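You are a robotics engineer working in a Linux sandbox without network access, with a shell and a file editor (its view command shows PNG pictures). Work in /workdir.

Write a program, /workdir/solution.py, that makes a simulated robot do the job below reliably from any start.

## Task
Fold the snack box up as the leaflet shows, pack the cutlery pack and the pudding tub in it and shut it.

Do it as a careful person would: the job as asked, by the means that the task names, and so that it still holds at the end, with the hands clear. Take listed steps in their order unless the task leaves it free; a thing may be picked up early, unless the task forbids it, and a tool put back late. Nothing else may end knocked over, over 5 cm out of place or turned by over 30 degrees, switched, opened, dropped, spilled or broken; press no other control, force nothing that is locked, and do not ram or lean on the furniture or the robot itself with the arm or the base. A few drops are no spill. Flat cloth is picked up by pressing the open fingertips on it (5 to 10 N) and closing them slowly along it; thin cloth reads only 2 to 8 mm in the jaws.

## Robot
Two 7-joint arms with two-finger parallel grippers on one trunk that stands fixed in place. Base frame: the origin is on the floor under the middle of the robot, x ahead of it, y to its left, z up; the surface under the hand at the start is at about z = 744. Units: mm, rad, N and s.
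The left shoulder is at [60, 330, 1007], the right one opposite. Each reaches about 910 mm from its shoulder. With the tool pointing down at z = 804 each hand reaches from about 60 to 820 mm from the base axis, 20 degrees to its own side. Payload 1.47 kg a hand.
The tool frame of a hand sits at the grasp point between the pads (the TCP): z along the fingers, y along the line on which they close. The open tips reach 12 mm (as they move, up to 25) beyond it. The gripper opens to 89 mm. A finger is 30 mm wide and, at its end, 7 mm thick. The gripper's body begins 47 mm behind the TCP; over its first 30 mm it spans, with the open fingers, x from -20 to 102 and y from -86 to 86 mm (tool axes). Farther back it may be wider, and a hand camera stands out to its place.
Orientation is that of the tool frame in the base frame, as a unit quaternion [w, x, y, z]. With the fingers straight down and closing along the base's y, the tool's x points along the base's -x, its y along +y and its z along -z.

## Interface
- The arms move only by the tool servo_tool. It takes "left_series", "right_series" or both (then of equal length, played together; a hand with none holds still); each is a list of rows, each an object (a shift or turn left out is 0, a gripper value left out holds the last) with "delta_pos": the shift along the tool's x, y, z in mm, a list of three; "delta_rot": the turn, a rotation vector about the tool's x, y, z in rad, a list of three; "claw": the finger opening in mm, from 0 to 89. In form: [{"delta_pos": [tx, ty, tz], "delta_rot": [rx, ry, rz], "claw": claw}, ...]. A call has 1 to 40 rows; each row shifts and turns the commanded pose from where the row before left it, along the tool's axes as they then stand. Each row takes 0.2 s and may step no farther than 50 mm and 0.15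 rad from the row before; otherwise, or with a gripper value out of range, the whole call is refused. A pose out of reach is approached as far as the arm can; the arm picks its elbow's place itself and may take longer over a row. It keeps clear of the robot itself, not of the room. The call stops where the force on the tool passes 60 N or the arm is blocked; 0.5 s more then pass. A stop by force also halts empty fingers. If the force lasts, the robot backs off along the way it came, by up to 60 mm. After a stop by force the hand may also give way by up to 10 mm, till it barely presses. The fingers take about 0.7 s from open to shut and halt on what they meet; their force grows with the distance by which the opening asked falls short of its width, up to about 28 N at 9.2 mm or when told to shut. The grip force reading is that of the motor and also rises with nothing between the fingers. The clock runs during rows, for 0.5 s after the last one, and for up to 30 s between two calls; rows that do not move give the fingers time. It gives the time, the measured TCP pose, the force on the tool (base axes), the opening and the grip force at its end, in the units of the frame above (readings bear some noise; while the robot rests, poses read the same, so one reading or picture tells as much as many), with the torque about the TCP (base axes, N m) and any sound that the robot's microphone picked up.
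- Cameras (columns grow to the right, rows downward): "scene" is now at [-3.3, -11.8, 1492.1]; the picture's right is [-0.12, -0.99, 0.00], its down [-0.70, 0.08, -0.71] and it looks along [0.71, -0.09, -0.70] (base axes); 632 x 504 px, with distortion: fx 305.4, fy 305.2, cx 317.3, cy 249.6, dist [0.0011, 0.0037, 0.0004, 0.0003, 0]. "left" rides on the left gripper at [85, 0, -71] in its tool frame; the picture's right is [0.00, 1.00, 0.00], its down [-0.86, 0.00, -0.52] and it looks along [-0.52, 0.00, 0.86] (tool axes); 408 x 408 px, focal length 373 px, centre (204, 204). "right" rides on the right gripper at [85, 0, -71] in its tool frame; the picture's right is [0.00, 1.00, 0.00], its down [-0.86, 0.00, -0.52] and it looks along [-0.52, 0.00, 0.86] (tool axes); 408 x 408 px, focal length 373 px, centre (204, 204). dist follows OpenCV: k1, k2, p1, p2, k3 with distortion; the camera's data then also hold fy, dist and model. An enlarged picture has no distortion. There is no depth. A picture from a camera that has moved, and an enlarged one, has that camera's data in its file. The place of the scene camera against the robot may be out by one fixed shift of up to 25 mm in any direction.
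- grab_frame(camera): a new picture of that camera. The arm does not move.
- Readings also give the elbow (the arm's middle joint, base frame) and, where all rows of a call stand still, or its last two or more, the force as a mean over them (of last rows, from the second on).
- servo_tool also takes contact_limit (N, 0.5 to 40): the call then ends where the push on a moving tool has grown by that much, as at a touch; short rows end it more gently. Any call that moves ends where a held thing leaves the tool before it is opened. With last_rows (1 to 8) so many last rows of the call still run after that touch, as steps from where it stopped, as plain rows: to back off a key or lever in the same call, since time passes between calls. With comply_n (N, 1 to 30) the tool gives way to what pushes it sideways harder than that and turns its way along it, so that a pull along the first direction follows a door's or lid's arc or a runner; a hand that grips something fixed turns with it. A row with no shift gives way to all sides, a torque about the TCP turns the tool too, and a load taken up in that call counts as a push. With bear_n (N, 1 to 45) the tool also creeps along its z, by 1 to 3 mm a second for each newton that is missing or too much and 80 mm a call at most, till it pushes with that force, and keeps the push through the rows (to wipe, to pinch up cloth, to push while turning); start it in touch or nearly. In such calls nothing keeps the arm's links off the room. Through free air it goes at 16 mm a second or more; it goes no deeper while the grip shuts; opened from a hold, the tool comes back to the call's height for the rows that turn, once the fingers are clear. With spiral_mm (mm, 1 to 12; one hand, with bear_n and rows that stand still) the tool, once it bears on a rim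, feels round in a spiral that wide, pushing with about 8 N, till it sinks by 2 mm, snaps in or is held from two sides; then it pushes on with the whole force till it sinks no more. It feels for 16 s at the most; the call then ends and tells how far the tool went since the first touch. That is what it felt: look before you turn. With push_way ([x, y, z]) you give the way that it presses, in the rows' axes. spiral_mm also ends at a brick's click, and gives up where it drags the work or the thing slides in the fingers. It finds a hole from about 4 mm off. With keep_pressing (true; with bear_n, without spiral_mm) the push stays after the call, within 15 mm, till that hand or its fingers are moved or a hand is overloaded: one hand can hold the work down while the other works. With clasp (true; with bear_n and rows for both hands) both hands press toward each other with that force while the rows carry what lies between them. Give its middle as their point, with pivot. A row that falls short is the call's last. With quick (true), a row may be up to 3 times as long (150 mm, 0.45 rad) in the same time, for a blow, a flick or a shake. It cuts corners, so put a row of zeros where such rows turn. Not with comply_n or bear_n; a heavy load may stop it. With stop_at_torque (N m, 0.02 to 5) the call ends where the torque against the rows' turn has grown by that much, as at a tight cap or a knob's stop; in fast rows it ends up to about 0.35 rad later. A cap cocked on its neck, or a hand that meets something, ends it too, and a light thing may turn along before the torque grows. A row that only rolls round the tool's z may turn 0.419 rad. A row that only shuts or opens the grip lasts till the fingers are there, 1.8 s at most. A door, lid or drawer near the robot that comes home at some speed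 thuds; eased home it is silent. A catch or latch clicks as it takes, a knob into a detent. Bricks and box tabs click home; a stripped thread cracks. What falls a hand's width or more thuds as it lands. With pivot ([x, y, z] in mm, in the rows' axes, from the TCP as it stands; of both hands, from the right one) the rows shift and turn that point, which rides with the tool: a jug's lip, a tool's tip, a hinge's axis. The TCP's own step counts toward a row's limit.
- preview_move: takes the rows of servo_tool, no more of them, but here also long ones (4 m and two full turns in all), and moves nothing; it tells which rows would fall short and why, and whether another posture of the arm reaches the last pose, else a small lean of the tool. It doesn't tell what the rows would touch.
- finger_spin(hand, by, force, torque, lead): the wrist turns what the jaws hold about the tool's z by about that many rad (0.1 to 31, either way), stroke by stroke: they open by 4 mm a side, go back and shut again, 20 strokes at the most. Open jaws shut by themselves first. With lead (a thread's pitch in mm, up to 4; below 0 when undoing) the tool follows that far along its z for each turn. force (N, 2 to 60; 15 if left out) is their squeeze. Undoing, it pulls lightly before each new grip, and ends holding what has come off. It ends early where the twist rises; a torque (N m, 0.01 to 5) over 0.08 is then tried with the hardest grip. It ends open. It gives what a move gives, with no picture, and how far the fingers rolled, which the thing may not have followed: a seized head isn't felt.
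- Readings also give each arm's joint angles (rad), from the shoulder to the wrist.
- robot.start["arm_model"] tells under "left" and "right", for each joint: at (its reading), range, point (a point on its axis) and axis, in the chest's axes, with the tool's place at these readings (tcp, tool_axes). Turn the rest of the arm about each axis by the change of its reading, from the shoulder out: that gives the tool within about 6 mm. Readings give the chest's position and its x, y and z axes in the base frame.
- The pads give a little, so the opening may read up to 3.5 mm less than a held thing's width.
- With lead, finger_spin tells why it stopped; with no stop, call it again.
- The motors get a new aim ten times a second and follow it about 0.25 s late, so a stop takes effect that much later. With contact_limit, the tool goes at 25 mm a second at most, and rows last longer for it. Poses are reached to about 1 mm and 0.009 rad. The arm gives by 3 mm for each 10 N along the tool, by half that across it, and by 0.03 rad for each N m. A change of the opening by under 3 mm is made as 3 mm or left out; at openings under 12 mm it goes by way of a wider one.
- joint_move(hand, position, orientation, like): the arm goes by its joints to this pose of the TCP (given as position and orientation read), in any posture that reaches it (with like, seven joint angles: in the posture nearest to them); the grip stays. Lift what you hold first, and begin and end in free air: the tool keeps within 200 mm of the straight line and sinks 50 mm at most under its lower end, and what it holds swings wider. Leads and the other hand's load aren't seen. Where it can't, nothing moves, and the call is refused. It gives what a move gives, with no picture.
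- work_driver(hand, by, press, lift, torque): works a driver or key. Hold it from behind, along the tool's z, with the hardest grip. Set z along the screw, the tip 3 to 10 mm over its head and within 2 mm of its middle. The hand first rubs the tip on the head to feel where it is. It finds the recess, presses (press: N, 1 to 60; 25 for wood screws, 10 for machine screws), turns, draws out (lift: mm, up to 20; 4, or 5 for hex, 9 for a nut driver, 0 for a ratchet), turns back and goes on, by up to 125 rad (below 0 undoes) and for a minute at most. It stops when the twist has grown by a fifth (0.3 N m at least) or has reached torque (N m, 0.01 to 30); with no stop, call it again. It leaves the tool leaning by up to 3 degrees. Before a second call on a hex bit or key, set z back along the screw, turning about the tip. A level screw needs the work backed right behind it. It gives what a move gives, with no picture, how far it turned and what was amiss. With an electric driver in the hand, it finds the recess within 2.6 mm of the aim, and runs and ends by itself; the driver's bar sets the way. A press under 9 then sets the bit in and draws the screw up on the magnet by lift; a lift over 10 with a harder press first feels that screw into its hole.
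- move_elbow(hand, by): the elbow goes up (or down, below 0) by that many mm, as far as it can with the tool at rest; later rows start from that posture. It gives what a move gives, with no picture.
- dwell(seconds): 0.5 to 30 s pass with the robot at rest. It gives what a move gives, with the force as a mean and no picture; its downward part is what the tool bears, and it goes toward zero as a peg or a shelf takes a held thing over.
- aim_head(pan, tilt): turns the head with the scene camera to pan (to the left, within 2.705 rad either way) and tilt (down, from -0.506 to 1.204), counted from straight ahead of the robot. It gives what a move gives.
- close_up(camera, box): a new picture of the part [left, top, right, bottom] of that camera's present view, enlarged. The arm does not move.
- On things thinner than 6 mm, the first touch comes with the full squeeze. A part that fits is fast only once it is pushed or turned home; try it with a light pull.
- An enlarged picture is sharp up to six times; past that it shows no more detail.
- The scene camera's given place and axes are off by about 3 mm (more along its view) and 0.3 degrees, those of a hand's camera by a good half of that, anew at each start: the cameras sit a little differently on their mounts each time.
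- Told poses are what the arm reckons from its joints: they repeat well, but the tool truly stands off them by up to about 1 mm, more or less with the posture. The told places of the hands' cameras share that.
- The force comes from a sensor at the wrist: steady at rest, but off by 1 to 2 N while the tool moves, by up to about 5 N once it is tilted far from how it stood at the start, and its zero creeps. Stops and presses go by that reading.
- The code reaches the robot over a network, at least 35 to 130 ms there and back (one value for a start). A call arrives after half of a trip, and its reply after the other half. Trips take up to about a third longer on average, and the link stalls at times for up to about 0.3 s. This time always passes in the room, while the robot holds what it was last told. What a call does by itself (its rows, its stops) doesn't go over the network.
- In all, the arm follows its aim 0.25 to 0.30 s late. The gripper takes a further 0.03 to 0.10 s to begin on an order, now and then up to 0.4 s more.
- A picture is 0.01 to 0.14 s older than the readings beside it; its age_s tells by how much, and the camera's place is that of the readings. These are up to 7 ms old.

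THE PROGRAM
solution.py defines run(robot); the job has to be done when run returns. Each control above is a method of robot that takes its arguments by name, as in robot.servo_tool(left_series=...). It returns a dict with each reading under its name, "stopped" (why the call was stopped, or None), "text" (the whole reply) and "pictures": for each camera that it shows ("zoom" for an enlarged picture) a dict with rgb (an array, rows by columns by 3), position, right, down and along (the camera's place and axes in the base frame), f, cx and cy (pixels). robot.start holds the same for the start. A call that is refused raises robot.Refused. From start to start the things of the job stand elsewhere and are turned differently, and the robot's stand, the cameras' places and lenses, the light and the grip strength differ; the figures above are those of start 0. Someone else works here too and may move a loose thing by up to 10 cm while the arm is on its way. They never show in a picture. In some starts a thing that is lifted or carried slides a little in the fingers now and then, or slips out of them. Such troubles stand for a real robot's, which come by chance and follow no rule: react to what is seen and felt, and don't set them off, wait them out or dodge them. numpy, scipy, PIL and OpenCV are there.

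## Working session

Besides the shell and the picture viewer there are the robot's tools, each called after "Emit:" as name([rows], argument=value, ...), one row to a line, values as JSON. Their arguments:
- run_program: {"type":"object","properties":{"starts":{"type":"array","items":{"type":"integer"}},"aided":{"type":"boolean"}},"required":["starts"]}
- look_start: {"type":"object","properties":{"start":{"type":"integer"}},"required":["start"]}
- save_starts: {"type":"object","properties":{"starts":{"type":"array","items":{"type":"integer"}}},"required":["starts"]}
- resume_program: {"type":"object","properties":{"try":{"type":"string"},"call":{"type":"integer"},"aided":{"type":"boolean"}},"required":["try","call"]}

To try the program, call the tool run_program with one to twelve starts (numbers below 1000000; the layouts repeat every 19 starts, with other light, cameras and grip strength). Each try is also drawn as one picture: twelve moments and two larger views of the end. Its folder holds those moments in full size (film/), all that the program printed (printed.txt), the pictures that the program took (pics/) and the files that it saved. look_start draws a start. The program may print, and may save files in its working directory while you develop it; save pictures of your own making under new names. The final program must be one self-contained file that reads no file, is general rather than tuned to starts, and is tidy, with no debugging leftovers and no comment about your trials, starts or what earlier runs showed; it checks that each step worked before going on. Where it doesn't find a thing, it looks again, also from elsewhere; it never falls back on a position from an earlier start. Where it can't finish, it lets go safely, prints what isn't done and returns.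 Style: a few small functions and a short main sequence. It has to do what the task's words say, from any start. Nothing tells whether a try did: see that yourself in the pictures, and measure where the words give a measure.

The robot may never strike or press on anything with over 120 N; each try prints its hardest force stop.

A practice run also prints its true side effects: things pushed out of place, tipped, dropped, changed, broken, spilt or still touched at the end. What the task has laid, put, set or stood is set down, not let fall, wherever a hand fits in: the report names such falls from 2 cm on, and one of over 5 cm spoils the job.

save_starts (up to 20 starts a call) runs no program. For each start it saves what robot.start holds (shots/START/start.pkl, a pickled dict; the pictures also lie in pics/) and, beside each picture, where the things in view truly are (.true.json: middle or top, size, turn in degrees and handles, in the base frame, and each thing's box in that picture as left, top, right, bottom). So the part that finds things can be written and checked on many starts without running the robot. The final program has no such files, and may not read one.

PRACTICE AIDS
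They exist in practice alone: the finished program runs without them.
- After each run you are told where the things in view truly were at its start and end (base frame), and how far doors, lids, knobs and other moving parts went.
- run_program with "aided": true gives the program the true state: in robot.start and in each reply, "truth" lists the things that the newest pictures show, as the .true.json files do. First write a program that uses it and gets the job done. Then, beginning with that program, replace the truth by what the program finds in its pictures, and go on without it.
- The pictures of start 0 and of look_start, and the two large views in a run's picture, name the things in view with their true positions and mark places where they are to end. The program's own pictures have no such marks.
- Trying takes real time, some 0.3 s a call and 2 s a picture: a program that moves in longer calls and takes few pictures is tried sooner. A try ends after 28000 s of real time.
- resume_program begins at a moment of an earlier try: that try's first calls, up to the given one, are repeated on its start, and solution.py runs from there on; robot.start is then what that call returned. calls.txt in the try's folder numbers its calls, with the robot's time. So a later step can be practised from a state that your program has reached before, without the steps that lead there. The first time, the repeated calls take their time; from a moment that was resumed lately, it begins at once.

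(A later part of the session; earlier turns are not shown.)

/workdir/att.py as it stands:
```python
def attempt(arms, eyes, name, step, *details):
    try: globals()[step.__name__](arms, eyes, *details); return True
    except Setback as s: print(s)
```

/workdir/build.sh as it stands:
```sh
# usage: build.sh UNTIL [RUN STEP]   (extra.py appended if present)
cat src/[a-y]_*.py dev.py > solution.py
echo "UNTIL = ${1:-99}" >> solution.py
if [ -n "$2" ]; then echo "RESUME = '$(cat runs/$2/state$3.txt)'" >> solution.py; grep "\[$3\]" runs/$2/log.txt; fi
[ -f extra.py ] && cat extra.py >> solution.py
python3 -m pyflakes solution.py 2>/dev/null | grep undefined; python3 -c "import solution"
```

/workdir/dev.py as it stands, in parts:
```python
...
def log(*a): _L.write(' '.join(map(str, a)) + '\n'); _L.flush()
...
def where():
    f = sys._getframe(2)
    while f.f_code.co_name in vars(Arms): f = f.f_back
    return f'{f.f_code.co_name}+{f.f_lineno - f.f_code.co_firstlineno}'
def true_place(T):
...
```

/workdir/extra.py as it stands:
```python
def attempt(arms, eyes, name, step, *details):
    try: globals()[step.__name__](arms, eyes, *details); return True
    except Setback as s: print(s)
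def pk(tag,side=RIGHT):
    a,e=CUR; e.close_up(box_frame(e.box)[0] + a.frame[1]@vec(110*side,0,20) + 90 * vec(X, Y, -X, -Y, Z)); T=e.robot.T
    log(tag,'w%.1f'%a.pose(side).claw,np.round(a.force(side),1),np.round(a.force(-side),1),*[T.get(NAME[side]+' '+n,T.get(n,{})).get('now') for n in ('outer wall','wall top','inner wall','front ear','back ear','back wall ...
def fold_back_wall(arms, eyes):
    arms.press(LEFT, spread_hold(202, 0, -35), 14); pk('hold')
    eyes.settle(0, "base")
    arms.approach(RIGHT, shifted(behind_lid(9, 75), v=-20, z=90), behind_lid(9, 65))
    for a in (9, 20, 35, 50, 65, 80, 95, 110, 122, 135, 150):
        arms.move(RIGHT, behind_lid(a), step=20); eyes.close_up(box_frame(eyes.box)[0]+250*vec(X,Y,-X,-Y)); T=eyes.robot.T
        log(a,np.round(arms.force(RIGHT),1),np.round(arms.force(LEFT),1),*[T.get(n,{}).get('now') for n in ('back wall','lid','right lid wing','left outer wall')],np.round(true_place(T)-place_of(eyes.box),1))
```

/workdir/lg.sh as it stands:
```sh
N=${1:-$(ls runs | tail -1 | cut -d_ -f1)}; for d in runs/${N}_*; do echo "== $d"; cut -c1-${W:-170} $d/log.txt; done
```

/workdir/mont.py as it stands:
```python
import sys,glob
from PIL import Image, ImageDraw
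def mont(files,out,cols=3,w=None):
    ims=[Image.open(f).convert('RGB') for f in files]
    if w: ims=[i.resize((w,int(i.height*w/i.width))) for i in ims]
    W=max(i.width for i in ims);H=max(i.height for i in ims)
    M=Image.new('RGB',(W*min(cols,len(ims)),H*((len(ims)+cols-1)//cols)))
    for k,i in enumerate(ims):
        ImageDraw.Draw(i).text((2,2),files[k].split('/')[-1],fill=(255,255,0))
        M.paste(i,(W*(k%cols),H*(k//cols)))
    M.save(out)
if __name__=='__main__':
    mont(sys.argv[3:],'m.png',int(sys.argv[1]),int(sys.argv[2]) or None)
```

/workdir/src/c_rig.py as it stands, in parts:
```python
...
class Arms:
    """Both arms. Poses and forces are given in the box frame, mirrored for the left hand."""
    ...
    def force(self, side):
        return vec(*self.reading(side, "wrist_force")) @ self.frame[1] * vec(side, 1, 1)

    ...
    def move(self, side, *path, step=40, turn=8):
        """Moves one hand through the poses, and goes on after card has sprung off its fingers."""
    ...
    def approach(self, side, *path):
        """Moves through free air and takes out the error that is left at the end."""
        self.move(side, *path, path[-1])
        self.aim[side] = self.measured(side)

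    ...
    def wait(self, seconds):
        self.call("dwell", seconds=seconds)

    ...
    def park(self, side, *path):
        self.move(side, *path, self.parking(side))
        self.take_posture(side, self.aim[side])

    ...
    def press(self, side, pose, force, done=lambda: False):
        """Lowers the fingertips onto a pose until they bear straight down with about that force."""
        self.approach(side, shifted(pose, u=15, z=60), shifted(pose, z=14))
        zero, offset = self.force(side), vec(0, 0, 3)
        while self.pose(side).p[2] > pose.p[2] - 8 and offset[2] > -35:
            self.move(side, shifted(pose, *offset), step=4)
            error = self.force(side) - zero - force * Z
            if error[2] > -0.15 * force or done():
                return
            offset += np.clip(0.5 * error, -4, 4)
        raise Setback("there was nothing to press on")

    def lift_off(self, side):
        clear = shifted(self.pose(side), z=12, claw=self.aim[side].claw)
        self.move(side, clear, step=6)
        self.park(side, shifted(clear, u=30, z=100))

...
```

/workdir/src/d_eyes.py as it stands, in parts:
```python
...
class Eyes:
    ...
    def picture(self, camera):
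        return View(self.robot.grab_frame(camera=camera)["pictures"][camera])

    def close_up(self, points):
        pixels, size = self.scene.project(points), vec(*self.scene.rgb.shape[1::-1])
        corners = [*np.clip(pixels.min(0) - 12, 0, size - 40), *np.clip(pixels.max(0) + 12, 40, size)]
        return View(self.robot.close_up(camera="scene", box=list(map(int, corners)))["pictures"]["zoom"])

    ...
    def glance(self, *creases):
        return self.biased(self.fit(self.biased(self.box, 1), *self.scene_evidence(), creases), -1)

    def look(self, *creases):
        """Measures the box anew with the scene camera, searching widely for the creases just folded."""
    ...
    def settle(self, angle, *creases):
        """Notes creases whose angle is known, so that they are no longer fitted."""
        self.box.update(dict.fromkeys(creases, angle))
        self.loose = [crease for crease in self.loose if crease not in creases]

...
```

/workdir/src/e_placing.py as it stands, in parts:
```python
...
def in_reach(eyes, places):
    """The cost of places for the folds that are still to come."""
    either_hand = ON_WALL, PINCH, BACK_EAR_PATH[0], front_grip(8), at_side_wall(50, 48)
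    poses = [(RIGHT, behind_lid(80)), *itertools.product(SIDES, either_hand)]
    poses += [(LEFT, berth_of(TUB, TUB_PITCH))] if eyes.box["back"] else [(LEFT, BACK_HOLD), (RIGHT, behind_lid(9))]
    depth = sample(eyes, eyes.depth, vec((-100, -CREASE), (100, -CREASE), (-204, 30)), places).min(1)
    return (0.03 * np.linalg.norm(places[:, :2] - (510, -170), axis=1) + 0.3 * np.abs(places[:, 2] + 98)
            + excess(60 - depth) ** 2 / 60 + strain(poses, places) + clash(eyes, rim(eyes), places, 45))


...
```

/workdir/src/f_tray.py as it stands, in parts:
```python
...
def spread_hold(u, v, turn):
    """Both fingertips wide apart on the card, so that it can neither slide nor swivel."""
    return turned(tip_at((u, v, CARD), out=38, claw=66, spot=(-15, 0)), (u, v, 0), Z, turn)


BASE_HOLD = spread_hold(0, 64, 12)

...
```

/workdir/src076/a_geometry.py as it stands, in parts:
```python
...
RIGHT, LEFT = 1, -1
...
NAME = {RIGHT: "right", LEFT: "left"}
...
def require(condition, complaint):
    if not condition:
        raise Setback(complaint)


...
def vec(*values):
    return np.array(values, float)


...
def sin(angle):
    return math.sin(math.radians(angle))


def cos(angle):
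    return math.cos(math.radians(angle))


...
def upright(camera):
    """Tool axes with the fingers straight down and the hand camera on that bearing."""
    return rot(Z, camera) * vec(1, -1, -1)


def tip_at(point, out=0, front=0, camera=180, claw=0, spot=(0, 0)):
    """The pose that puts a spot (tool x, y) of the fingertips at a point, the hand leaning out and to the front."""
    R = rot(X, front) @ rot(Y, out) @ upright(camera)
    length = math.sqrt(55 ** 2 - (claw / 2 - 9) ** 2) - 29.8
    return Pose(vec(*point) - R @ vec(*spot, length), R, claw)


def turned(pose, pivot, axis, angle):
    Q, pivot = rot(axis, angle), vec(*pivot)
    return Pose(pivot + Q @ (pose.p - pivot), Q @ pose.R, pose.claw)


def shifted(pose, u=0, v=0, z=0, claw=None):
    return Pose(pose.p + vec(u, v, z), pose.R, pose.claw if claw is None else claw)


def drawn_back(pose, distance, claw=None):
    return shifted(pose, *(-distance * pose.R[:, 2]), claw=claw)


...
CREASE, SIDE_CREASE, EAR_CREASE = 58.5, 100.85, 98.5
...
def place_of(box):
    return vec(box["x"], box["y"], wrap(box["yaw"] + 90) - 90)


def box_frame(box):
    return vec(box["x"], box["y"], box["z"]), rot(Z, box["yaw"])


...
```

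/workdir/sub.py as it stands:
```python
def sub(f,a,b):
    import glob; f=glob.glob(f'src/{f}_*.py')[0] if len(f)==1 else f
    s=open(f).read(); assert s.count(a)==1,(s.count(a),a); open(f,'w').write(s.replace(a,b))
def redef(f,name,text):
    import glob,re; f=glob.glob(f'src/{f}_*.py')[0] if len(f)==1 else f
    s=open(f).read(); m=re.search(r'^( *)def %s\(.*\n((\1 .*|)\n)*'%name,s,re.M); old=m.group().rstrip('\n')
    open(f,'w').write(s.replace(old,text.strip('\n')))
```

```bash
cd /workdir && sh lg.sh; python3 mont.py 4 320 $(ls $(ls -d runs/* | tail -1)/pics/*zoom.png)
```

```text
== runs/105_start19
#103 t=0 [6] raise the back wall
hold w30.0 [0.4 0.  0.2] [ 0.5  1.1 12.3] None 0.0 0.0 None None 28.9 71.3 [-1.4 -0.5 -0.3]
9 [ 2.3 -0.1  0.1] [ 0.6  1.3 11.8] 28.8 -0.1 0.0 0.1 [-1.7 -0.5 -0.4]
20 [ 1.3 -0.3 -0.4] [ 0.4  1.7 11.6] 31.9 -0.1 1.8 1.1 [-1.7 -0.5 -0.4]
35 [1.3 0.  0. ] [ 0.5  1.9 11.5] 38.7 -0.1 3.8 2.0 [-2.4 -0.4 -0.7]
50 [1.2 0.4 0. ] [ 0.8  1.1 11.7] 47.4 1.0 6.4 2.6 [-3.4  0.1 -0.8]
65 [ 1.2 -0.5 -0.3] [ 0.9  0.9 12.1] 55.7 2.0 9.3 4.1 [-3.7  0.6 -1. ]
80 [1.9 1.3 0.3] [ 0.6  0.9 12.1] 67.9 1.8 6.0 1.8 [-6.4  2.1 -1.9]
95 [1.6 1.3 0.5] [-0.1  0.4 12.2] 83.4 1.3 1.8 1.8 [-14.3   2.8  -3.7]
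110 [2.3 1.  1.6] [ 0.3  0.2 12.1] 90.7 0.2 0.8 1.8 [-26.7   5.6  -6.8]
122 [ 4.  -0.2  2.5] [ 1.8  1.4 11.7] 91.3 5.1 4.5 1.8 [-40.   12.2 -10.4]
135 [ 3.9 -0.3  2. ] [ 3.   1.5 11.2] 90.6 3.2 18.3 1.9 [-51.5  18.  -13.6]
  stop#131 fold_back_wall+5 stopped in row 2 (left hand): the held thing left the tool; the commanded pose is now the 
150 [ 1.3 -0.1  0.4] [ 2.1  0.3 15. ] 78.4 4.0 7.3 -0.7 [-83.   36.7 -23.8]
END #134 t=249
```

View /workdir/m.png

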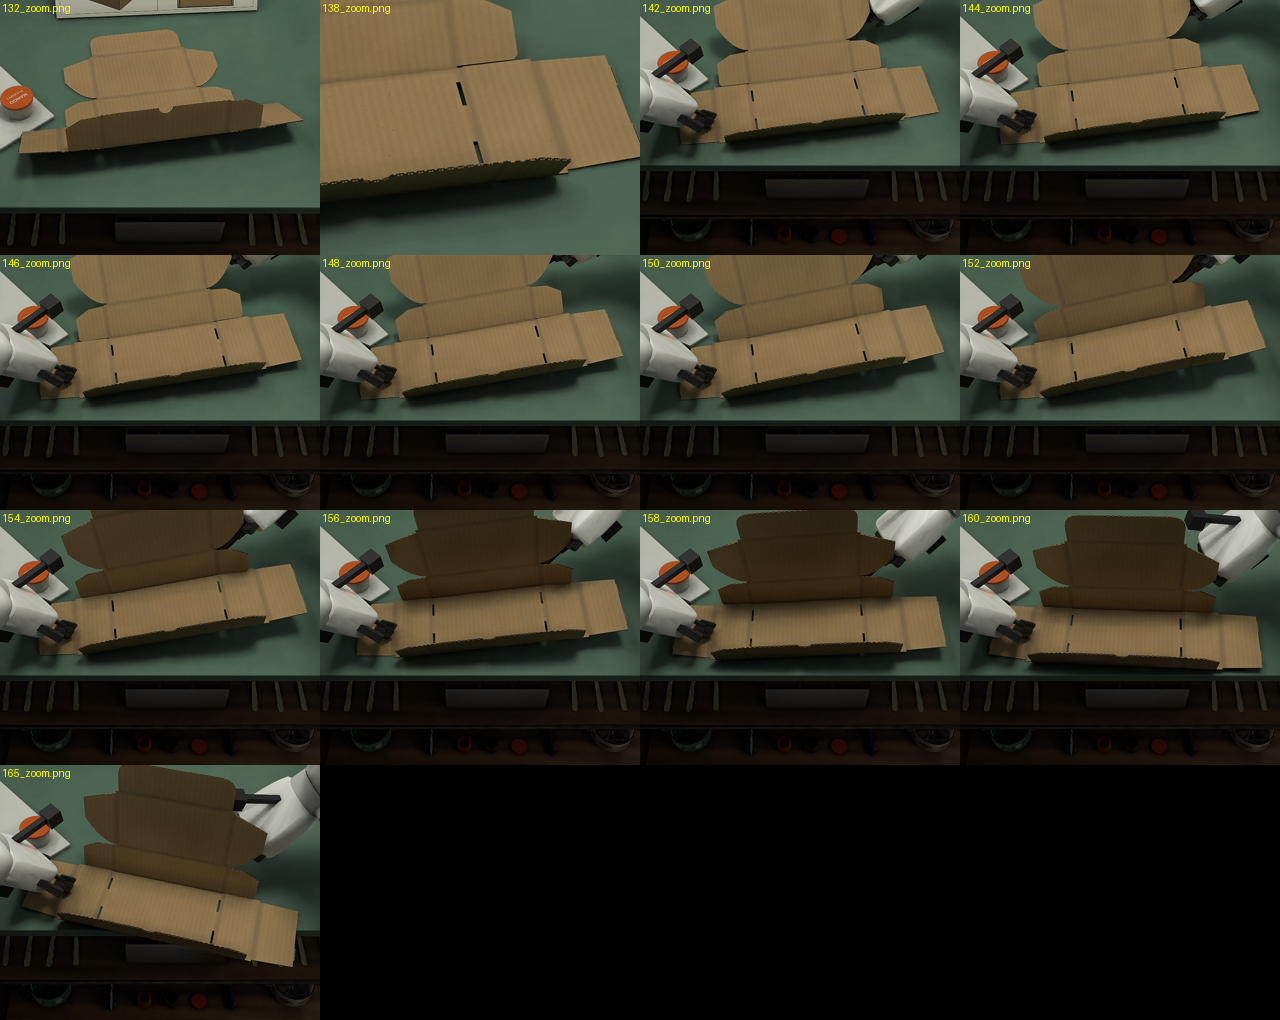

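```bash
cd /workdir && sed -i 's/spread_hold(202, 0, -35), 14/spread_hold(197, 0, -30), 30/' src/f_tray.py extra.py && sed -i 's/out=38, claw=66/out=38, claw=84/; s/spread_hold(0, 64, 12)/spread_hold(0, 72, 12)/' src/f_tray.py && sed -i 's/offset\[2\] > -35/offset[2] > -45/' src/c_rig.py && sh build.sh 6 098_start19 6
```

```text
#103 t=221 [6] raise the back wall
```

Emit:
resume_program(try="098_start19", call=103, aided=true)

```text
start 19: the program ran to its end; ended at 252 s after 31 calls; force stops 0; side effects: snack box lid is still touched; snack box left inner is still touched; picture: runs/106_start19/film.png
truly, at the start (base frame, mm): snack box middle [567.0, -161.0, 745.0], turned -94.0 degrees; cutlery pack middle [766.0, 165.0, 762.0], turned -161.0 degrees; snack box inside top [571.0, -162.0, 746.0], turned -94.0 degrees; pudding tub middle [685.0, 54.0, 772.0], turned 111.0 degrees; snack box right front ear middle [469.0, -279.0, 746.0], turned to -0.0 degrees (shut 90.0, open 0.0); snack box front wall middle [478.0, -154.0, 746.0], turned to -0.0 degrees (shut 90.0, open 0.0); snack box right outer wall middle [556.0, -293.0, 745.0], turned to 0.0 degrees (shut 90.0, open 0.0); snack box right wall top middle [554.0, -326.0, 746.0], turned to -0.0 degrees (shut 90.0, open 0.0); snack box left inner wall middle [582.0, 36.0, 745.0], turned to 0.0 degrees (shut 90.0, open 0.0); snack box left front ear middle [489.0, -31.0, 746.0], turned to -0.0 degrees (shut 90.0, open 0.0); snack box right inner wall middle [551.0, -359.0, 746.0], turned to -0.0 degrees (shut 90.0, open 0.0); snack box left wall top middle [580.0, 3.0, 745.0], turned to -0.1 degrees (shut 90.0, open 0.0); snack box left outer wall middle [577.0, -30.0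, 745.0], turned to -0.0 degrees (shut 90.0, open 0.0); snack box right back ear middle [645.0, -292.0, 745.0], turned to 0.0 degrees (shut 90.0, open 0.0); snack box back wall middle [656.0, -168.0, 745.0], turned to 0.1 degrees (shut 90.0, open 0.0); snack box left back ear middle [664.0, -44.0, 745.0], turned to 0.0 degrees (shut 90.0, open 0.0)
truly, at the end (base frame, mm): snack box middle [530.0, -210.0, 749.0], turned -103.0 degrees; cutlery pack middle [737.0, 134.0, 761.0], turned -153.0 degrees; snack box inside top [534.0, -211.0, 750.0], turned -103.0 degrees; pudding tub middle [673.0, 12.0, 770.0], turned 119.0 degrees; snack box left inner wall middle [576.0, -17.0, 750.0], turned to 5.0 degrees (shut 90.0, open 0.0); snack box left wall top middle [568.0, -49.0, 748.0], turned to -2.0 degrees (shut 90.0, open 0.0); snack box right lid wing middle [459.0, -312.0, 811.0], turned to 1.4 degrees (shut 90.0, open 0.0); snack box right back ear middle [535.0, -339.0, 769.0], turned to -4.2 degrees (shut 90.0, open 0.0); snack box left outer wall middle [561.0, -82.0, 749.0], turned to -0.2 degrees (shut 90.0, open 0.0); snack box right outer wall middle [500.0, -339.0, 748.0], turned to 0.1 degrees (shut 90.0, open 0.0); snack box left back ear middle [593.0, -97.0, 769.0], turned to -4.6 degrees (shut 90.0, open 0.0); snack box right front ear middle [434.0, -315.0, 773.0], turned to -1.0 degrees (shut 90.0, open 0.0); snack box right wall top middle [492.0, -371.0, 749.0], turned to 0.3 degrees (shut 90.0, open 0.0); snack box left front ear middle [491.0, -73.0, 773.0], turned to -1.0 degrees (shut 90.0, open 0.0); snack box left lid wing middle [512.0, -87.0, 812.0], turned to -0.1 degrees (shut 90.0, open 0.0); snack box lid middle [487.0, -200.0, 811.0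], turned to 4.5 degrees (shut 90.0, open 0.0)
truly, parts that move: snack box right front ear turns from 90 (shut) to 0 (open) degrees: -0 at the start, -1 to -0 on the way, -1 at the end; snack box front wall turns from 90 (shut) to 0 (open) degrees: -0 at the start, -0 to 71.3 on the way, 71.3 at the end; snack box right outer wall turns from 90 (shut) to 0 (open) degrees: 0 at the start, -2.2 to 0.7 on the way, 0.1 at the end; snack box right wall top turns from 90 (shut) to 0 (open) degrees: -0 at the start, -0 to 0.3 on the way, 0.3 at the end; snack box left inner wall turns from 90 (shut) to 0 (open) degrees: 0 at the start, -0.1 to 5 on the way, 5 at the end; snack box left front ear turns from 90 (shut) to 0 (open) degrees: -0 at the start, -1 to -0 on the way, -1 at the end; snack box right inner wall turns from 90 (shut) to 0 (open) degrees: -0 at the start, -0 to -0 on the way, -0 at the end; snack box left wall top turns from 90 (shut) to 0 (open) degrees: -0.1 at the start, -3.2 to 3.7 on the way, -2 at the end
```

```bash
cd /workdir && sh lg.sh
```

```text
== runs/106_start19
#103 t=0 [6] raise the back wall
hold w30.0 [ 0.4 -0.3  0.1] [ 2.  -2.3 27.6] None 0.0 0.0 -1.0 None 28.6 71.3 [ 9.7 -8.7 -1.1]
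9 [8.8 2.9 2.4] [ 1.8 -1.8 27.5] 29.0 -0.5 -1.7 0.8 [10.8 -8.6 -1. ]
20 [3.7 1.1 1.1] [ 2.  -2.1 27.7] 29.1 -0.6 11.5 3.0 [10.6 -8.1 -1.2]
35 [ 0.9 -0.1 -0.3] [ 1.8 -1.9 27.6] 37.4 -0.3 4.3 3.5 [ 9.6 -7.5 -1.3]
50 [ 1.1  0.1 -0.4] [ 1.8 -2.  27.9] 41.4 -0.3 4.1 4.1 [ 9.3 -6.5 -1.6]
65 [2.  0.9 0.2] [ 1.6 -1.8 27.7] 50.8 -0.2 1.7 5.4 [ 8.6 -4.6 -1.9]
80 [2.6 1.8 0.8] [ 1.7 -2.  27.8] 80.2 0.1 1.4 5.3 [ 8.6 -5.1 -2. ]
95 [3.8 4.2 1.1] [ 1.1 -2.4 27. ] 105.8 None 1.4 5.1 [ 3.6 -5.6 -3. ]
110 [0.8 0.6 0.1] [-0.4 -2.9 25.7] 103.2 0.4 1.5 1.2 [-12.4  -7.8  -7. ]
122 [1.6 0.5 1. ] [-1.  -3.3 25.4] 113.8 0.9 1.4 0.0 [-13.2  -8.3  -7.4]
135 [0.9 0.2 1.1] [-0.8 -3.3 25.5] 131.6 1.2 1.4 0.0 [-13.7  -8.3  -7.3]
150 [0.3 2.4 7.7] [-1.6 -3.6 24.9] None 4.5 1.4 -0.2 [-16.4  -8.6  -8.3]
END #134 t=252
```

```bash
cd /workdir && sed -i 's/spread_hold(197, 0, -30), 30/spread_hold(199, 8, -33), 30/' src/f_tray.py extra.py && sed -i 's/out=38, claw=84/out=38, claw=74/; s/spread_hold(0, 72, 12)/spread_hold(0, 68, 12)/' src/f_tray.py && sh build.sh 6 098_start19 6
```

```text
#103 t=221 [6] raise the back wall
```

Emit:
resume_program(try="098_start19", call=103, aided=true)

```text
start 19: the program ran to its end; ended at 250 s after 31 calls; force stops 0; side effects: snack box right back ear is still touched; snack box left inner is still touched; snack box right dust is still touched; picture: runs/107_start19/film.png
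truly, at the start (base frame, mm): snack box middle [567.0, -161.0, 745.0], turned -94.0 degrees; cutlery pack middle [766.0, 165.0, 762.0], turned -161.0 degrees; snack box inside top [571.0, -162.0, 746.0], turned -94.0 degrees; pudding tub middle [685.0, 54.0, 772.0], turned 111.0 degrees; snack box right front ear middle [469.0, -279.0, 746.0], turned to -0.0 degrees (shut 90.0, open 0.0); snack box front wall middle [478.0, -154.0, 746.0], turned to -0.0 degrees (shut 90.0, open 0.0); snack box right outer wall middle [556.0, -293.0, 745.0], turned to 0.0 degrees (shut 90.0, open 0.0); snack box right wall top middle [554.0, -326.0, 746.0], turned to -0.0 degrees (shut 90.0, open 0.0); snack box left inner wall middle [582.0, 36.0, 745.0], turned to 0.0 degrees (shut 90.0, open 0.0); snack box left front ear middle [489.0, -31.0, 746.0], turned to -0.0 degrees (shut 90.0, open 0.0); snack box right inner wall middle [551.0, -359.0, 746.0], turned to -0.0 degrees (shut 90.0, open 0.0); snack box left wall top middle [580.0, 3.0, 745.0], turned to -0.1 degrees (shut 90.0, open 0.0); snack box left outer wall middle [577.0, -30.0, 745.0], turned to -0.0 degrees (shut 90.0, open 0.0); snack box right back ear middle [645.0, -292.0, 745.0], turned to 0.0 degrees (shut 90.0, open 0.0); snack box back wall middle [656.0, -168.0, 745.0], turned to 0.1 degrees (shut 90.0, open 0.0); snack box left back ear middle [664.0, -44.0, 745.0], turned to 0.0 degrees (shut 90.0, open 0.0)
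truly, at the end (base frame, mm): snack box middle [506.0, -186.0, 749.0], turned -106.0 degrees; cutlery pack middle [739.0, 138.0, 761.0], turned -154.0 degrees; snack box inside top [509.0, -187.0, 750.0], turned -106.0 degrees; pudding tub middle [672.0, 18.0, 770.0], turned 118.0 degrees; snack box left inner wall middle [561.0, 4.0, 750.0], turned to 7.9 degrees (shut 90.0, open 0.0); snack box right back ear middle [506.0, -314.0, 773.0], turned to 14.2 degrees (shut 90.0, open 0.0); snack box left wall top middle [552.0, -27.0, 745.0], turned to 0.4 degrees (shut 90.0, open 0.0); snack box right lid wing middle [462.0, -290.0, 850.0], turned to 0.3 degrees (shut 90.0, open 0.0); snack box left outer wall middle [542.0, -59.0, 745.0], turned to 2.0 degrees (shut 90.0, open 0.0); snack box left back ear middle [581.0, -77.0, 769.0], turned to -2.3 degrees (shut 90.0, open 0.0); snack box right outer wall middle [469.0, -312.0, 749.0], turned to -8.3 degrees (shut 90.0, open 0.0); snack box right wall top middle [459.0, -344.0, 745.0], turned to 4.2 degrees (shut 90.0, open 0.0); snack box left lid wing middle [526.0, -68.0, 842.0], turned to 0.7 degrees (shut 90.0, open 0.0); snack box right front ear middle [406.0, -285.0, 781.0], turned to -1.0 degrees (shut 90.0, open 0.0); snack box left front ear middle [475.0, -46.0, 772.0], turned to -1.0 degrees (shut 90.0, open 0.0); snack box right inner wall middle [450.0, -375.0, 745.0], turned to 2.1 degrees (shut 90.0, open 0.0)
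truly, parts that move: snack box right front ear turns from 90 (shut) to 0 (open) degrees: -0 at the start, -1 to -0 on the way, -1 at the end; snack box front wall turns from 90 (shut) to 0 (open) degrees: -0 at the start, -0 to 71.3 on the way, 71.3 at the end; snack box right outer wall turns from 90 (shut) to 0 (open) degrees: 0 at the start, -15.1 to 0.7 on the way, -8.3 at the end; snack box right wall top turns from 90 (shut) to 0 (open) degrees: -0 at the start, -0 to 4.2 on the way, 4.2 at the end; snack box left inner wall turns from 90 (shut) to 0 (open) degrees: 0 at the start, 0 to 7.9 on the way, 7.9 at the end; snack box left front ear turns from 90 (shut) to 0 (open) degrees: -0 at the start, -1 to -0 on the way, -1 at the end; snack box right inner wall turns from 90 (shut) to 0 (open) degrees: -0 at the start, -0 to 2.1 on the way, 2.1 at the end; snack box left wall top turns from 90 (shut) to 0 (open) degrees: -0.1 at the start, -2 to 2.8 on the way, 0.4 at the end
```

```bash
cd /workdir && sh lg.sh
```

```text
== runs/107_start19
#103 t=0 [6] raise the back wall
hold w30.0 [ 0.4  0.  -0.2] [ 0.7 -1.5 28.9] None 0.0 0.0 None None 29.1 71.3 [-0.7 -1.  -0.4]
9 [ 1.1 -0.8  0.3] [ 0.4 -1.2 28.3] 29.7 -0.2 0.3 0.0 [-0.4 -0.7 -0.1]
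20 [ 1.1 -0.1  0. ] [ 0.6 -1.4 28.2] 33.6 -0.2 1.9 1.2 [-0.4 -0.7 -0.1]
35 [1.5 0.3 0.2] [ 0.4 -1.  28.2] 40.4 -0.0 4.4 2.3 [-0.7 -0.5 -0.4]
50 [ 0.9 -0.2  0.1] [ 0.5 -1.2 28.2] 49.1 1.2 7.5 3.3 [-0.7  0.  -0.5]
65 [1.4 0.6 0.1] [ 0.8 -1.5 28.8] 54.3 1.2 7.5 4.7 [-1.4  1.3 -0.8]
80 [1.8 1.4 0.5] [ 0.8 -1.7 28.7] 74.0 1.5 8.2 4.9 [-1.4  1.6 -0.7]
95 [1.9 2.6 0.6] [ 0.6 -1.3 29. ] 98.7 None 1.3 4.6 [-1.7  1.2 -1.1]
110 [3.9 3.7 0.9] [ 0.3 -2.1 28.2] 106.4 None 3.7 4.2 [-12.8   3.1  -4. ]
122 [4.1 1.5 1. ] [ 0.3 -1.4 27.2] 116.3 None 0.9 4.1 [-18.8   5.3  -5.6]
135 [3.3 0.8 0.6] [ 0.9  2.4 25.5] 116.7 None 5.6 3.6 [-32.8  11.7  -9.2]
150 [3.2 1.1 3.2] [ 0.8  3.5 24. ] None None 0.3 2.0 [-40.7  15.7 -11.5]
END #134 t=250
```

```bash
cd /workdir && python3 - <<'E'
from sub import *
redef('f','behind_lid','''
def behind_lid(angle, outward=0):
    """The closed fingers behind the root of the right wing when the back wall stands at that angle."""
    angles, *columns = vec((50, 106, 55, 0, 124), (65, 105, 55, -10, 122), (80, 103, 55, -17, 119), (95, 101, 54, -17, 115),
                           (122, 100, 52, -5, 110), (140, 99, 50, 5, 107), (160, 99, 48, 12, 105)).T
    u, out, front, radius = (np.interp(angle, angles, column) for column in columns)
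    return tip_at((u + outward, CREASE + radius * cos(angle), radius * sin(angle)), out, front)
''')
E
sed -i "s/+250\*vec(X,Y,-X,-Y)/+250*vec(X,Y,-X,-Y,Z)/" extra.py; sh build.sh 6 098_start19 6
```

```text
#103 t=221 [6] raise the back wall
```

Emit:
resume_program(try="098_start19", call=103, aided=true)

```text
start 19: the program ran to its end; ended at 250 s after 31 calls; force stops 0; side effects: snack box right dust is still touched; snack box left inner is still touched; picture: runs/108_start19/film.png
truly, at the start (base frame, mm): snack box middle [567.0, -161.0, 745.0], turned -94.0 degrees; cutlery pack middle [766.0, 165.0, 762.0], turned -161.0 degrees; snack box inside top [571.0, -162.0, 746.0], turned -94.0 degrees; pudding tub middle [685.0, 54.0, 772.0], turned 111.0 degrees; snack box right front ear middle [469.0, -279.0, 746.0], turned to -0.0 degrees (shut 90.0, open 0.0); snack box front wall middle [478.0, -154.0, 746.0], turned to -0.0 degrees (shut 90.0, open 0.0); snack box right outer wall middle [556.0, -293.0, 745.0], turned to 0.0 degrees (shut 90.0, open 0.0); snack box right wall top middle [554.0, -326.0, 746.0], turned to -0.0 degrees (shut 90.0, open 0.0); snack box left inner wall middle [582.0, 36.0, 745.0], turned to 0.0 degrees (shut 90.0, open 0.0); snack box left front ear middle [489.0, -31.0, 746.0], turned to -0.0 degrees (shut 90.0, open 0.0); snack box right inner wall middle [551.0, -359.0, 746.0], turned to -0.0 degrees (shut 90.0, open 0.0); snack box left wall top middle [580.0, 3.0, 745.0], turned to -0.1 degrees (shut 90.0, open 0.0); snack box left outer wall middle [577.0, -30.0, 745.0], turned to -0.0 degrees (shut 90.0, open 0.0); snack box right back ear middle [645.0, -292.0, 745.0], turned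 to 0.0 degrees (shut 90.0, open 0.0); snack box back wall middle [656.0, -168.0, 745.0], turned to 0.1 degrees (shut 90.0, open 0.0); snack box left back ear middle [664.0, -44.0, 745.0], turned to 0.0 degrees (shut 90.0, open 0.0)
truly, at the end (base frame, mm): snack box middle [543.0, -202.0, 749.0], turned -96.0 degrees; cutlery pack middle [739.0, 139.0, 761.0], turned -154.0 degrees; pudding tub middle [672.0, 18.0, 770.0], turned 118.0 degrees; snack box left inner wall middle [564.0, -5.0, 750.0], turned to 4.5 degrees (shut 90.0, open 0.0); snack box right lid wing middle [479.0, -307.0, 798.0], turned to 38.7 degrees (shut 90.0, open 0.0); snack box left wall top middle [561.0, -38.0, 748.0], turned to -1.6 degrees (shut 90.0, open 0.0); snack box right front ear middle [455.0, -318.0, 770.0], turned to -6.5 degrees (shut 90.0, open 0.0); snack box left outer wall middle [557.0, -71.0, 749.0], turned to -0.6 degrees (shut 90.0, open 0.0); snack box right outer wall middle [529.0, -333.0, 748.0], turned to 0.2 degrees (shut 90.0, open 0.0); snack box right back ear middle [564.0, -330.0, 769.0], turned to -4.0 degrees (shut 90.0, open 0.0); snack box left back ear middle [591.0, -82.0, 770.0], turned to -3.8 degrees (shut 90.0, open 0.0); snack box right wall top middle [525.0, -367.0, 748.0], turned to 0.6 degrees (shut 90.0, open 0.0); snack box right inner wall middle [521.0, -399.0, 749.0], turned to 0.6 degrees (shut 90.0, open 0.0); snack box left lid wing middle [510.0, -82.0, 812.0], turned to -0.7 degrees (shut 90.0, open 0.0); snack box left front ear middle [484.0, -71.0, 772.0], turned to -1.0 degrees (shut 90.0, open 0.0); snack box lid middle [498.0, -198.0, 811.0], turned to 8.3 degrees (shut 90.0, open 0.0)
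truly, parts that move: snack box right front ear turns from 90 (shut) to 0 (open) degrees: -0 at the start, -6.5 to -0 on the way, -6.5 at the end; snack box front wall turns from 90 (shut) to 0 (open) degrees: -0 at the start, -0 to 71.3 on the way, 71.3 at the end; snack box right outer wall turns from 90 (shut) to 0 (open) degrees: 0 at the start, -1.3 to 0.7 on the way, 0.2 at the end; snack box right wall top turns from 90 (shut) to 0 (open) degrees: -0 at the start, -0.1 to 0.6 on the way, 0.6 at the end; snack box left inner wall turns from 90 (shut) to 0 (open) degrees: 0 at the start, 0 to 5.9 on the way, 4.5 at the end; snack box left front ear turns from 90 (shut) to 0 (open) degrees: -0 at the start, -1 to -0 on the way, -1 at the end; snack box right inner wall turns from 90 (shut) to 0 (open) degrees: -0 at the start, -0 to 0.6 on the way, 0.6 at the end; snack box left wall top turns from 90 (shut) to 0 (open) degrees: -0.1 at the start, -2 to 4.3 on the way, -1.6 at the end
```

```bash
cd /workdir && sh lg.sh
```

```text
== runs/108_start19
#103 t=0 [6] raise the back wall
hold w30.0 [ 0.6 -0.   0.1] [ 1.6 -1.2 29.8] None 0.0 -0.0 None None 28.4 71.3 [-0.4 -1.  -0.3]
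9 [1.7 0.4 0.5] [ 1.2 -1.3 29.4] 28.4 -0.1 -0.4 -0.0 [-0.5 -0.8 -0.8]
20 [ 1.3  0.1 -0.3] [ 1.4 -1.1 29.3] 33.4 -0.1 1.9 1.4 [-0.5 -0.8 -0.8]
35 [ 1.2 -0.4 -0.1] [ 1.3 -0.8 29.5] 40.8 0.2 4.3 2.2 [-0.7 -0.5 -0.4]
50 [1.1 0.2 0.2] [ 1.4 -1.  29.3] 49.5 1.4 6.9 3.1 [-1.2 -0.2 -0.7]
65 [ 1.   0.7 -0.1] [ 1.2 -1.2 28.8] 53.5 1.8 7.1 1.7 [-1.4  0.8 -0.8]
80 [1.  1.4 0. ] [ 0.7 -1.5 28.2] None 1.9 11.1 1.7 [-1.4  0.4 -0.8]
95 [2.5 1.1 0.4] [-0.1 -0.7 27.6] None None 10.6 1.8 [-1.4  0.4 -0.8]
110 [1.7 1.3 0.5] [ 0.2 -1.4 28.5] None None 8.3 1.7 [-1.4  0.  -0.8]
122 [2.7 1.8 0.5] [ 0.4 -1.3 28. ] None 2.0 8.8 1.7 [-1.7  0.4 -1.1]
135 [1.5 0.2 0.6] [ 0.9 -1.9 28.5] None None 28.3 -0.0 [-3.4 -0.6 -1.3]
150 [2.  2.4 4.5] [ 0.6 -1.4 28. ] None 8.3 38.7 -0.6 [-3.4 -0.6 -1.3]
END #134 t=250
```

```bash
cd /workdir && python3 - <<'E'
from sub import *
redef('f','behind_lid','''
def behind_lid(angle, outward=0):
    """The closed fingers behind the root of the right wing when the back wall stands at that angle."""
    u, front, radius = (np.interp(angle, (50, 80, 115), row) for row in ((106, 103, 101), (0, -17, -8), (124, 119, 112)))
    return tip_at((u + outward, CREASE + radius * cos(angle), radius * sin(angle)), 55, front)


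def round_wing(angle, claw=64, gap=0):
    """The open jaws round the right wing, with the rear fingertip behind the lid's corner."""
    pose = tip_at((80, CREASE + gap, 157 - 0.08 * angle), 62, -12, claw=claw, spot=(-15, claw / 2))
    return turned(pose, (0, CREASE, 0), X, angle - 90)


def push_back_wall(arms, angle, push, seconds):
    """Pushes the standing back wall from its angle on to another, and lets it come back slowly."""
    start, end = round_wing(angle, gap=34), round_wing(87, gap=32)
    path = [round_wing(step, np.interp(step, (100, 125), (64, 14))) for step in np.linspace(angle, push, 8)]
    arms.approach(RIGHT, shifted(start, u=110, v=-20, z=50), drawn_back(start, 50))
    arms.move(RIGHT, start, *path, step=10)
    arms.wait(seconds)
    arms.move(RIGHT, *path[:3:-1], step=15)
    arms.move(RIGHT, end, step=4)
    arms.park(RIGHT, drawn_back(end, 120))
''')
redef('f','fold_back_wall','''
def lift_lid(arms):
    arms.approach(RIGHT, shifted(behind_lid(9, 75), v=-20, z=90), behind_lid(9, 65))
    arms.move(RIGHT, *map(behind_lid, (9, 20, 35, 50, 65, 80, 95, 110, 120)), step=20)
    arms.wait(3)
    arms.move(RIGHT, *map(behind_lid, (100, 80, 60)), step=8)
    arms.park(RIGHT, behind_lid(55, 110))


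def fold_back_wall(arms, eyes):
    """Lifts the lid until the back wall stands by itself, then bends that well past upright."""
    arms.press(LEFT, spread_hold(199, 8, -33), 28)
    eyes.settle(0, "base")
    if eyes.box["back"] < 48:
        lift_lid(arms)
    require(eyes.look("back")["back"] > 45, "the back wall sank down again")
    push_back_wall(arms, eyes.box["back"], 145, 20)
    arms.lift_off(LEFT)
    require(eyes.look("back")["back"] > 78, "the back wall does not stand")
''')
redef('f','straighten_back_wall','''
def straighten_back_wall(arms, eyes):
    """Nudges the back wall upright, so that its ears lie below the side wall's top."""
    push, angle = 91, eyes.box["back"]
    for _ in range(3):
        push_back_wall(arms, angle, push, 5)
        angle = eyes.glance()["back"]
        if angle > 86:
            return
        push += min(89 - angle, 6)
    require(angle > 80, "the back wall leans back")
''')
E
cat att.py - > extra.py <<'E'
def peek(tag='', pic=False):
    arms,eyes=CUR; T={}
    for h in NAME.values(): eyes.picture(h); T.update(eyes.robot.T)
    eyes.close_up(box_frame(eyes.box)[0]+250*vec(X,Y,-X,-Y,Z)); T.update(eyes.robot.T)
    log(tag,np.round(arms.force(RIGHT),1),*[T.get(n,{}).get('now') for n in ('back wall','lid','right lid wing','left outer wall','front wall')],'snack box' in T and np.round(true_place(T)-place_of(eyes.box),1))
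VERBOSE=('lift_lid','push_back_wall')
E
sh build.sh 6 098_start19 6
```

```text
#103 t=221 [6] raise the back wall
```

Emit:
resume_program(try="098_start19", call=103, aided=true)

```text
start 19: the program ran to its end; ended at 314 s after 66 calls; force stops 0; side effects: none; picture: runs/109_start19/film.png
truly, at the start (base frame, mm): snack box middle [567.0, -161.0, 745.0], turned -94.0 degrees; cutlery pack middle [766.0, 165.0, 762.0], turned -161.0 degrees; snack box inside top [571.0, -162.0, 746.0], turned -94.0 degrees; pudding tub middle [685.0, 54.0, 772.0], turned 111.0 degrees; snack box right front ear middle [469.0, -279.0, 746.0], turned to -0.0 degrees (shut 90.0, open 0.0); snack box front wall middle [478.0, -154.0, 746.0], turned to -0.0 degrees (shut 90.0, open 0.0); snack box right outer wall middle [556.0, -293.0, 745.0], turned to 0.0 degrees (shut 90.0, open 0.0); snack box right wall top middle [554.0, -326.0, 746.0], turned to -0.0 degrees (shut 90.0, open 0.0); snack box left inner wall middle [582.0, 36.0, 745.0], turned to 0.0 degrees (shut 90.0, open 0.0); snack box left front ear middle [489.0, -31.0, 746.0], turned to -0.0 degrees (shut 90.0, open 0.0); snack box right inner wall middle [551.0, -359.0, 746.0], turned to -0.0 degrees (shut 90.0, open 0.0); snack box left wall top middle [580.0, 3.0, 745.0], turned to -0.1 degrees (shut 90.0, open 0.0); snack box left outer wall middle [577.0, -30.0, 745.0], turned to -0.0 degrees (shut 90.0, open 0.0); snack box right back ear middle [645.0, -292.0, 745.0], turned to 0.0 degrees (shut 90.0, open 0.0); snack box back wall middle [656.0, -168.0, 745.0], turned to 0.1 degrees (shut 90.0, open 0.0); snack box left back ear middle [664.0, -44.0, 745.0], turned to 0.0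 degrees (shut 90.0, open 0.0)
truly, at the end (base frame, mm): snack box middle [546.0, -202.0, 746.0], turned -95.0 degrees; cutlery pack middle [739.0, 139.0, 761.0], turned -154.0 degrees; snack box inside top [550.0, -203.0, 747.0], turned -95.0 degrees; pudding tub middle [672.0, 19.0, 770.0], turned 117.0 degrees; snack box left lid wing middle [638.0, -95.0, 865.0], turned to -0.9 degrees (shut 90.0, open 0.0); snack box left inner wall middle [565.0, -5.0, 752.0], turned to 2.1 degrees (shut 90.0, open 0.0); snack box right lid wing middle [615.0, -326.0, 864.0], turned to 1.0 degrees (shut 90.0, open 0.0); snack box right inner wall middle [528.0, -399.0, 745.0], turned to -0.1 degrees (shut 90.0, open 0.0); snack box left wall top middle [562.0, -38.0, 749.0], turned to 0.8 degrees (shut 90.0, open 0.0); snack box left front ear middle [491.0, -72.0, 775.0], turned to -1.0 degrees (shut 90.0, open 0.0); snack box right wall top middle [531.0, -367.0, 745.0], turned to -0.1 degrees (shut 90.0, open 0.0); snack box right front ear middle [468.0, -320.0, 773.0], turned to -0.9 degrees (shut 90.0, open 0.0); snack box left outer wall middle [559.0, -71.0, 748.0], turned to 1.7 degrees (shut 90.0, open 0.0); snack box left back ear middle [623.0, -85.0, 775.0], turned to -1.2 degrees (shut 90.0, open 0.0); snack box right back ear middle [599.0, -332.0, 774.0], turned to -1.3 degrees (shut 90.0, open 0.0); snack box right outer wall middle [534.0, -334.0, 745.0], turned to 0.4 degrees (shut 90.0, open 0.0)
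truly, parts that move: snack box right front ear turns from 90 (shut) to 0 (open) degrees: -0 at the start, -1 to -0 on the way, -0.9 at the end; snack box front wall turns from 90 (shut) to 0 (open) degrees: -0 at the start, -0 to 73.2 on the way, 73.2 at the end; snack box right outer wall turns from 90 (shut) to 0 (open) degrees: 0 at the start, -1.3 to 0.7 on the way, 0.4 at the end; snack box right wall top turns from 90 (shut) to 0 (open) degrees: -0 at the start, -0.1 to -0 on the way, -0.1 at the end; snack box left inner wall turns from 90 (shut) to 0 (open) degrees: 0 at the start, 0 to 6 on the way, 2.1 at the end; snack box left front ear turns from 90 (shut) to 0 (open) degrees: -0 at the start, -1 to -0 on the way, -1 at the end; snack box right inner wall turns from 90 (shut) to 0 (open) degrees: -0 at the start, -0.1 to -0 on the way, -0.1 at the end; snack box left wall top turns from 90 (shut) to 0 (open) degrees: -0.1 at the start, -2.1 to 4.2 on the way, 0.8 at the end
```

```bash
cd /workdir && sh lg.sh
```

```text
== runs/109_start19
#103 t=0 [6] raise the back wall
#111 +1 r@172.2,180.0,19.1 w0.0/21N [1.1 0.4 0.5] None -0.3 0.3 -0.0 None [-0.7 -1.  -0.4]
#115 +2 r@100.1,3.7,97.9 w0.0/22N [1.9 1.6 0.8] None 1.5 8.4 1.7 None [-2.   0.4 -1.1]
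#119 +3 [2.1 1.  0.6] None 1.5 7.4 1.7 None [-2.   0.4 -1.1]
#123 +4 r@105.2,120.8,106.2 w0.0/21N [ 2.1 -0.3  0.9] 73.5 1.2 1.0 0.2 None [-0.2 -1.  -0.5]
#127 +5 r@288.6,-39.8,201.1 w30.0/0N [ 0.6 -0.2  0. ] 73.5 1.2 1.0 -0.0 73.2 [-0.3 -1.  -0.6]
#131 +5 [0.3 0.  0. ] 73.5 1.2 1.0 -0.0 73.2 [-0.3 -1.  -0.6]
  box 546 -203 -95.3 err 0.3 -1.0 0.2 z-2.8 front=84/73 back=74/74 Li=0/4
#136 +4 r@117.1,122.0,182.4 w64.0/0N [ 1.2 -0.4  0.6] 73.4 1.2 1.0 -0.0 None [-0.5  1.2 -0.4]
#140 +5 r@73.0,-74.5,88.9 w14.5/0N [1.8 0.5 1.1] None 8.3 1.0 -0.0 73.2 [-0.6  0.7 -0.1]
#144 +6 [ 1.5 -0.2  1.1] None 8.3 1.0 -0.0 73.2 [-0.6  0.7 -0.1]
#148 +7 r@73.5,-22.4,143.6 w35.3/0N [ 1.1 -0.2  0.1] None 3.2 1.0 -0.0 None [-0.7  0.7 -0.1]
#152 +8 r@73.9,71.5,169.1 w64.0/0N [ 0.8 -0.3  0.1] 81.8 1.4 1.0 -0.0 None [-0.5  0.7  0.1]
#156 +9 r@290.5,-40.6,200.3 w30.0/0N [ 0.4 -0.1 -0.2] 81.7 1.4 1.0 -0.0 73.2 [-0.3  0.8 -0.2]
#160 +9 [ 0.2 -0.1  0.2] 81.7 1.4 1.0 -0.0 73.2 [-0.3  0.8 -0.2]
  stop#164 fold_back_wall+8 stopped in row 6 (left hand): the held thing left the tool; the commanded pose is now the 
  box 547 -202 -95.8 err 0.5 0.2 -0.4 z-0.8 back=80
END #169 t=314
```

```bash
cd /workdir && cp src/f_tray.py f_roundwing.py && python3 - <<'E'
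from sub import *
redef('f','behind_lid','''
def under_wing(angle, outward=0):
    """The closed fingers behind the root of the right wing when the back wall stands at that angle."""
    u, front, radius = (np.interp(angle, (50, 80, 115), row) for row in ((106, 103, 101), (0, -17, -8), (124, 119, 112)))
    return tip_at((u + outward, CREASE + radius * cos(angle), radius * sin(angle)), 55, front)
''')
redef('f','round_wing','''
def behind_lid(angle):
    """The closed fingers behind the lid when the back wall stands at that angle."""
    out, front, radius = (np.interp(angle, (65, 95, 152), row) for row in ((52, 50, 44), (-32, -25, 5), (126, 114, 96)))
    return tip_at((78, CREASE + radius * cos(angle), radius * sin(angle)), out, front, spot=(-15, -7))
''')
redef('f','push_back_wall','''
def push_back_wall(arms, angle, push, seconds):
    """Pushes the standing back wall from its angle on to another, and lets it come back slowly."""
    path = [behind_lid(step) for step in np.linspace(angle - 12, push, 8)]
    arms.approach(RIGHT, shifted(path[0], u=130, z=20), shifted(path[0], u=80))
    arms.move(RIGHT, *path, step=12)
    arms.wait(seconds)
    arms.move(RIGHT, *map(behind_lid, np.linspace(push, 72, 6)), step=4, turn=2)
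    arms.park(RIGHT, shifted(behind_lid(72), u=130))
''')
redef('f','lift_lid','''
def lift_lid(arms):
    arms.approach(RIGHT, shifted(under_wing(9, 75), v=-20, z=90), under_wing(9, 65))
    arms.move(RIGHT, *map(under_wing, (9, 20, 35, 50, 65, 80, 95, 110, 120)), step=20)
    arms.wait(3)
    arms.move(RIGHT, *map(under_wing, (100, 80, 60)), step=8)
    arms.park(RIGHT, under_wing(55, 110))
''')
sub('f','eyes.box["back"], 145, 20','eyes.box["back"], 152, 20')
sub('e','behind_lid(80)','behind_lid(76)')
sub('e','behind_lid(9)','under_wing(9)), (RIGHT, behind_lid(60)')
E
cat >> extra.py <<'E'
_pb=push_back_wall
def push_back_wall(arms, angle, push, seconds):
    _pb(arms, angle, push, seconds); _pb(arms, 80, 91, 5)
_mv=Arms.move
def mv(s,side,*path,**k):
    if where()=='push_back_wall+4':
        for p in (path[:1],path[1:2],path[2:4],path[4:]): _mv(s,side,*p,**k); peek('   ')
    else: _mv(s,side,*path,**k)
Arms.move=Arms.mv=mv
VERBOSE=('push_back_wall+5','push_back_wall+6')
E
sh build.sh 6 098_start19 6
```

```text
#103 t=221 [6] raise the back wall
```

Emit:
resume_program(try="098_start19", call=103, aided=true)

```text
start 19: the program ran to its end; ended at 258 s after 15 calls; force stops 0; side effects: snack box left inner is still touched; picture: runs/110_start19/film.png
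truly, at the start (base frame, mm): snack box middle [567.0, -161.0, 745.0], turned -94.0 degrees; cutlery pack middle [766.0, 165.0, 762.0], turned -161.0 degrees; snack box inside top [571.0, -162.0, 746.0], turned -94.0 degrees; pudding tub middle [685.0, 54.0, 772.0], turned 111.0 degrees; snack box right front ear middle [469.0, -279.0, 746.0], turned to -0.0 degrees (shut 90.0, open 0.0); snack box front wall middle [478.0, -154.0, 746.0], turned to -0.0 degrees (shut 90.0, open 0.0); snack box right outer wall middle [556.0, -293.0, 745.0], turned to 0.0 degrees (shut 90.0, open 0.0); snack box right wall top middle [554.0, -326.0, 746.0], turned to -0.0 degrees (shut 90.0, open 0.0); snack box left inner wall middle [582.0, 36.0, 745.0], turned to 0.0 degrees (shut 90.0, open 0.0); snack box left front ear middle [489.0, -31.0, 746.0], turned to -0.0 degrees (shut 90.0, open 0.0); snack box right inner wall middle [551.0, -359.0, 746.0], turned to -0.0 degrees (shut 90.0, open 0.0); snack box left wall top middle [580.0, 3.0, 745.0], turned to -0.1 degrees (shut 90.0, open 0.0); snack box left outer wall middle [577.0, -30.0, 745.0], turned to -0.0 degrees (shut 90.0, open 0.0); snack box right back ear middle [645.0, -292.0, 745.0], turned to 0.0 degrees (shut 90.0, open 0.0); snack box back wall middle [656.0, -168.0, 745.0], turned to 0.1 degrees (shut 90.0, open 0.0); snack box left back ear middle [664.0, -44.0, 745.0], turned to 0.0 degrees (shut 90.0, open 0.0)
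truly, at the end (base frame, mm): snack box middle [546.0, -202.0, 748.0], turned -95.0 degrees; cutlery pack middle [739.0, 139.0, 761.0], turned -154.0 degrees; snack box inside top [550.0, -203.0, 750.0], turned -95.0 degrees; pudding tub middle [672.0, 19.0, 770.0], turned 117.0 degrees; snack box left inner wall middle [565.0, -5.0, 750.0], turned to 4.5 degrees (shut 90.0, open 0.0); snack box left wall top middle [562.0, -38.0, 748.0], turned to -2.0 degrees (shut 90.0, open 0.0); snack box left outer wall middle [558.0, -71.0, 748.0], turned to -0.0 degrees (shut 90.0, open 0.0); snack box left back ear middle [624.0, -85.0, 780.0], turned to -1.4 degrees (shut 90.0, open 0.0); snack box left front ear middle [489.0, -72.0, 773.0], turned to -1.0 degrees (shut 90.0, open 0.0); snack box right lid wing middle [621.0, -326.0, 869.0], turned to 1.3 degrees (shut 90.0, open 0.0); snack box left lid wing middle [644.0, -95.0, 869.0], turned to 0.2 degrees (shut 90.0, open 0.0); snack box right back ear middle [599.0, -332.0, 780.0], turned to 1.1 degrees (shut 90.0, open 0.0); white kitchen board middle [727.0, 88.0, 748.0], turned 118.0 degrees; snack box right inner wall middle [528.0, -400.0, 749.0], turned to 0.2 degrees (shut 90.0, open 0.0); snack box right wall top middle [531.0, -367.0, 748.0], turned to 0.1 degrees (shut 90.0, open 0.0); snack box back wall middle [612.0, -209.0, 782.0], turned to 72.8 degrees (shut 90.0, open 0.0)
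truly, parts that move: snack box right front ear turns from 90 (shut) to 0 (open) degrees: -0 at the start, -1 to -0 on the way, -1 at the end; snack box front wall turns from 90 (shut) to 0 (open) degrees: -0 at the start, -0 to 72.7 on the way, 72.7 at the end; snack box right outer wall turns from 90 (shut) to 0 (open) degrees: 0 at the start, -0.8 to 0.7 on the way, 0 at the end; snack box right wall top turns from 90 (shut) to 0 (open) degrees: -0 at the start, -0 to 0.1 on the way, 0.1 at the end; snack box left inner wall turns from 90 (shut) to 0 (open) degrees: 0 at the start, 0 to 4.7 on the way, 4.5 at the end; snack box left front ear turns from 90 (shut) to 0 (open) degrees: -0 at the start, -1 to -0 on the way, -1 at the end; snack box right inner wall turns from 90 (shut) to 0 (open) degrees: -0 at the start, -0 to 0.2 on the way, 0.2 at the end; snack box left wall top turns from 90 (shut) to 0 (open) degrees: -0.1 at the start, -2 to 4.1 on the way, -2 at the end
the right hand fell short
```

```bash
cd /workdir && sh lg.sh
```

```text
== runs/110_start19
#103 t=0 [6] raise the back wall
  box 546 -203 -95.3 err 0.4 -1.0 -0.1 z-2.8 front=84/73 back=73/73 Li=0/4
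  short#118 push_back_wall+3 [168. 139. 130.] [225. 120. 156.] [-0.6  1.2  0.5  0.5  0.3  2.  -1.3] [ 316. -474. 1058.] [ 1. -1. -0.] t: 258.3
!! the right hand fell short
GAVE UP
```

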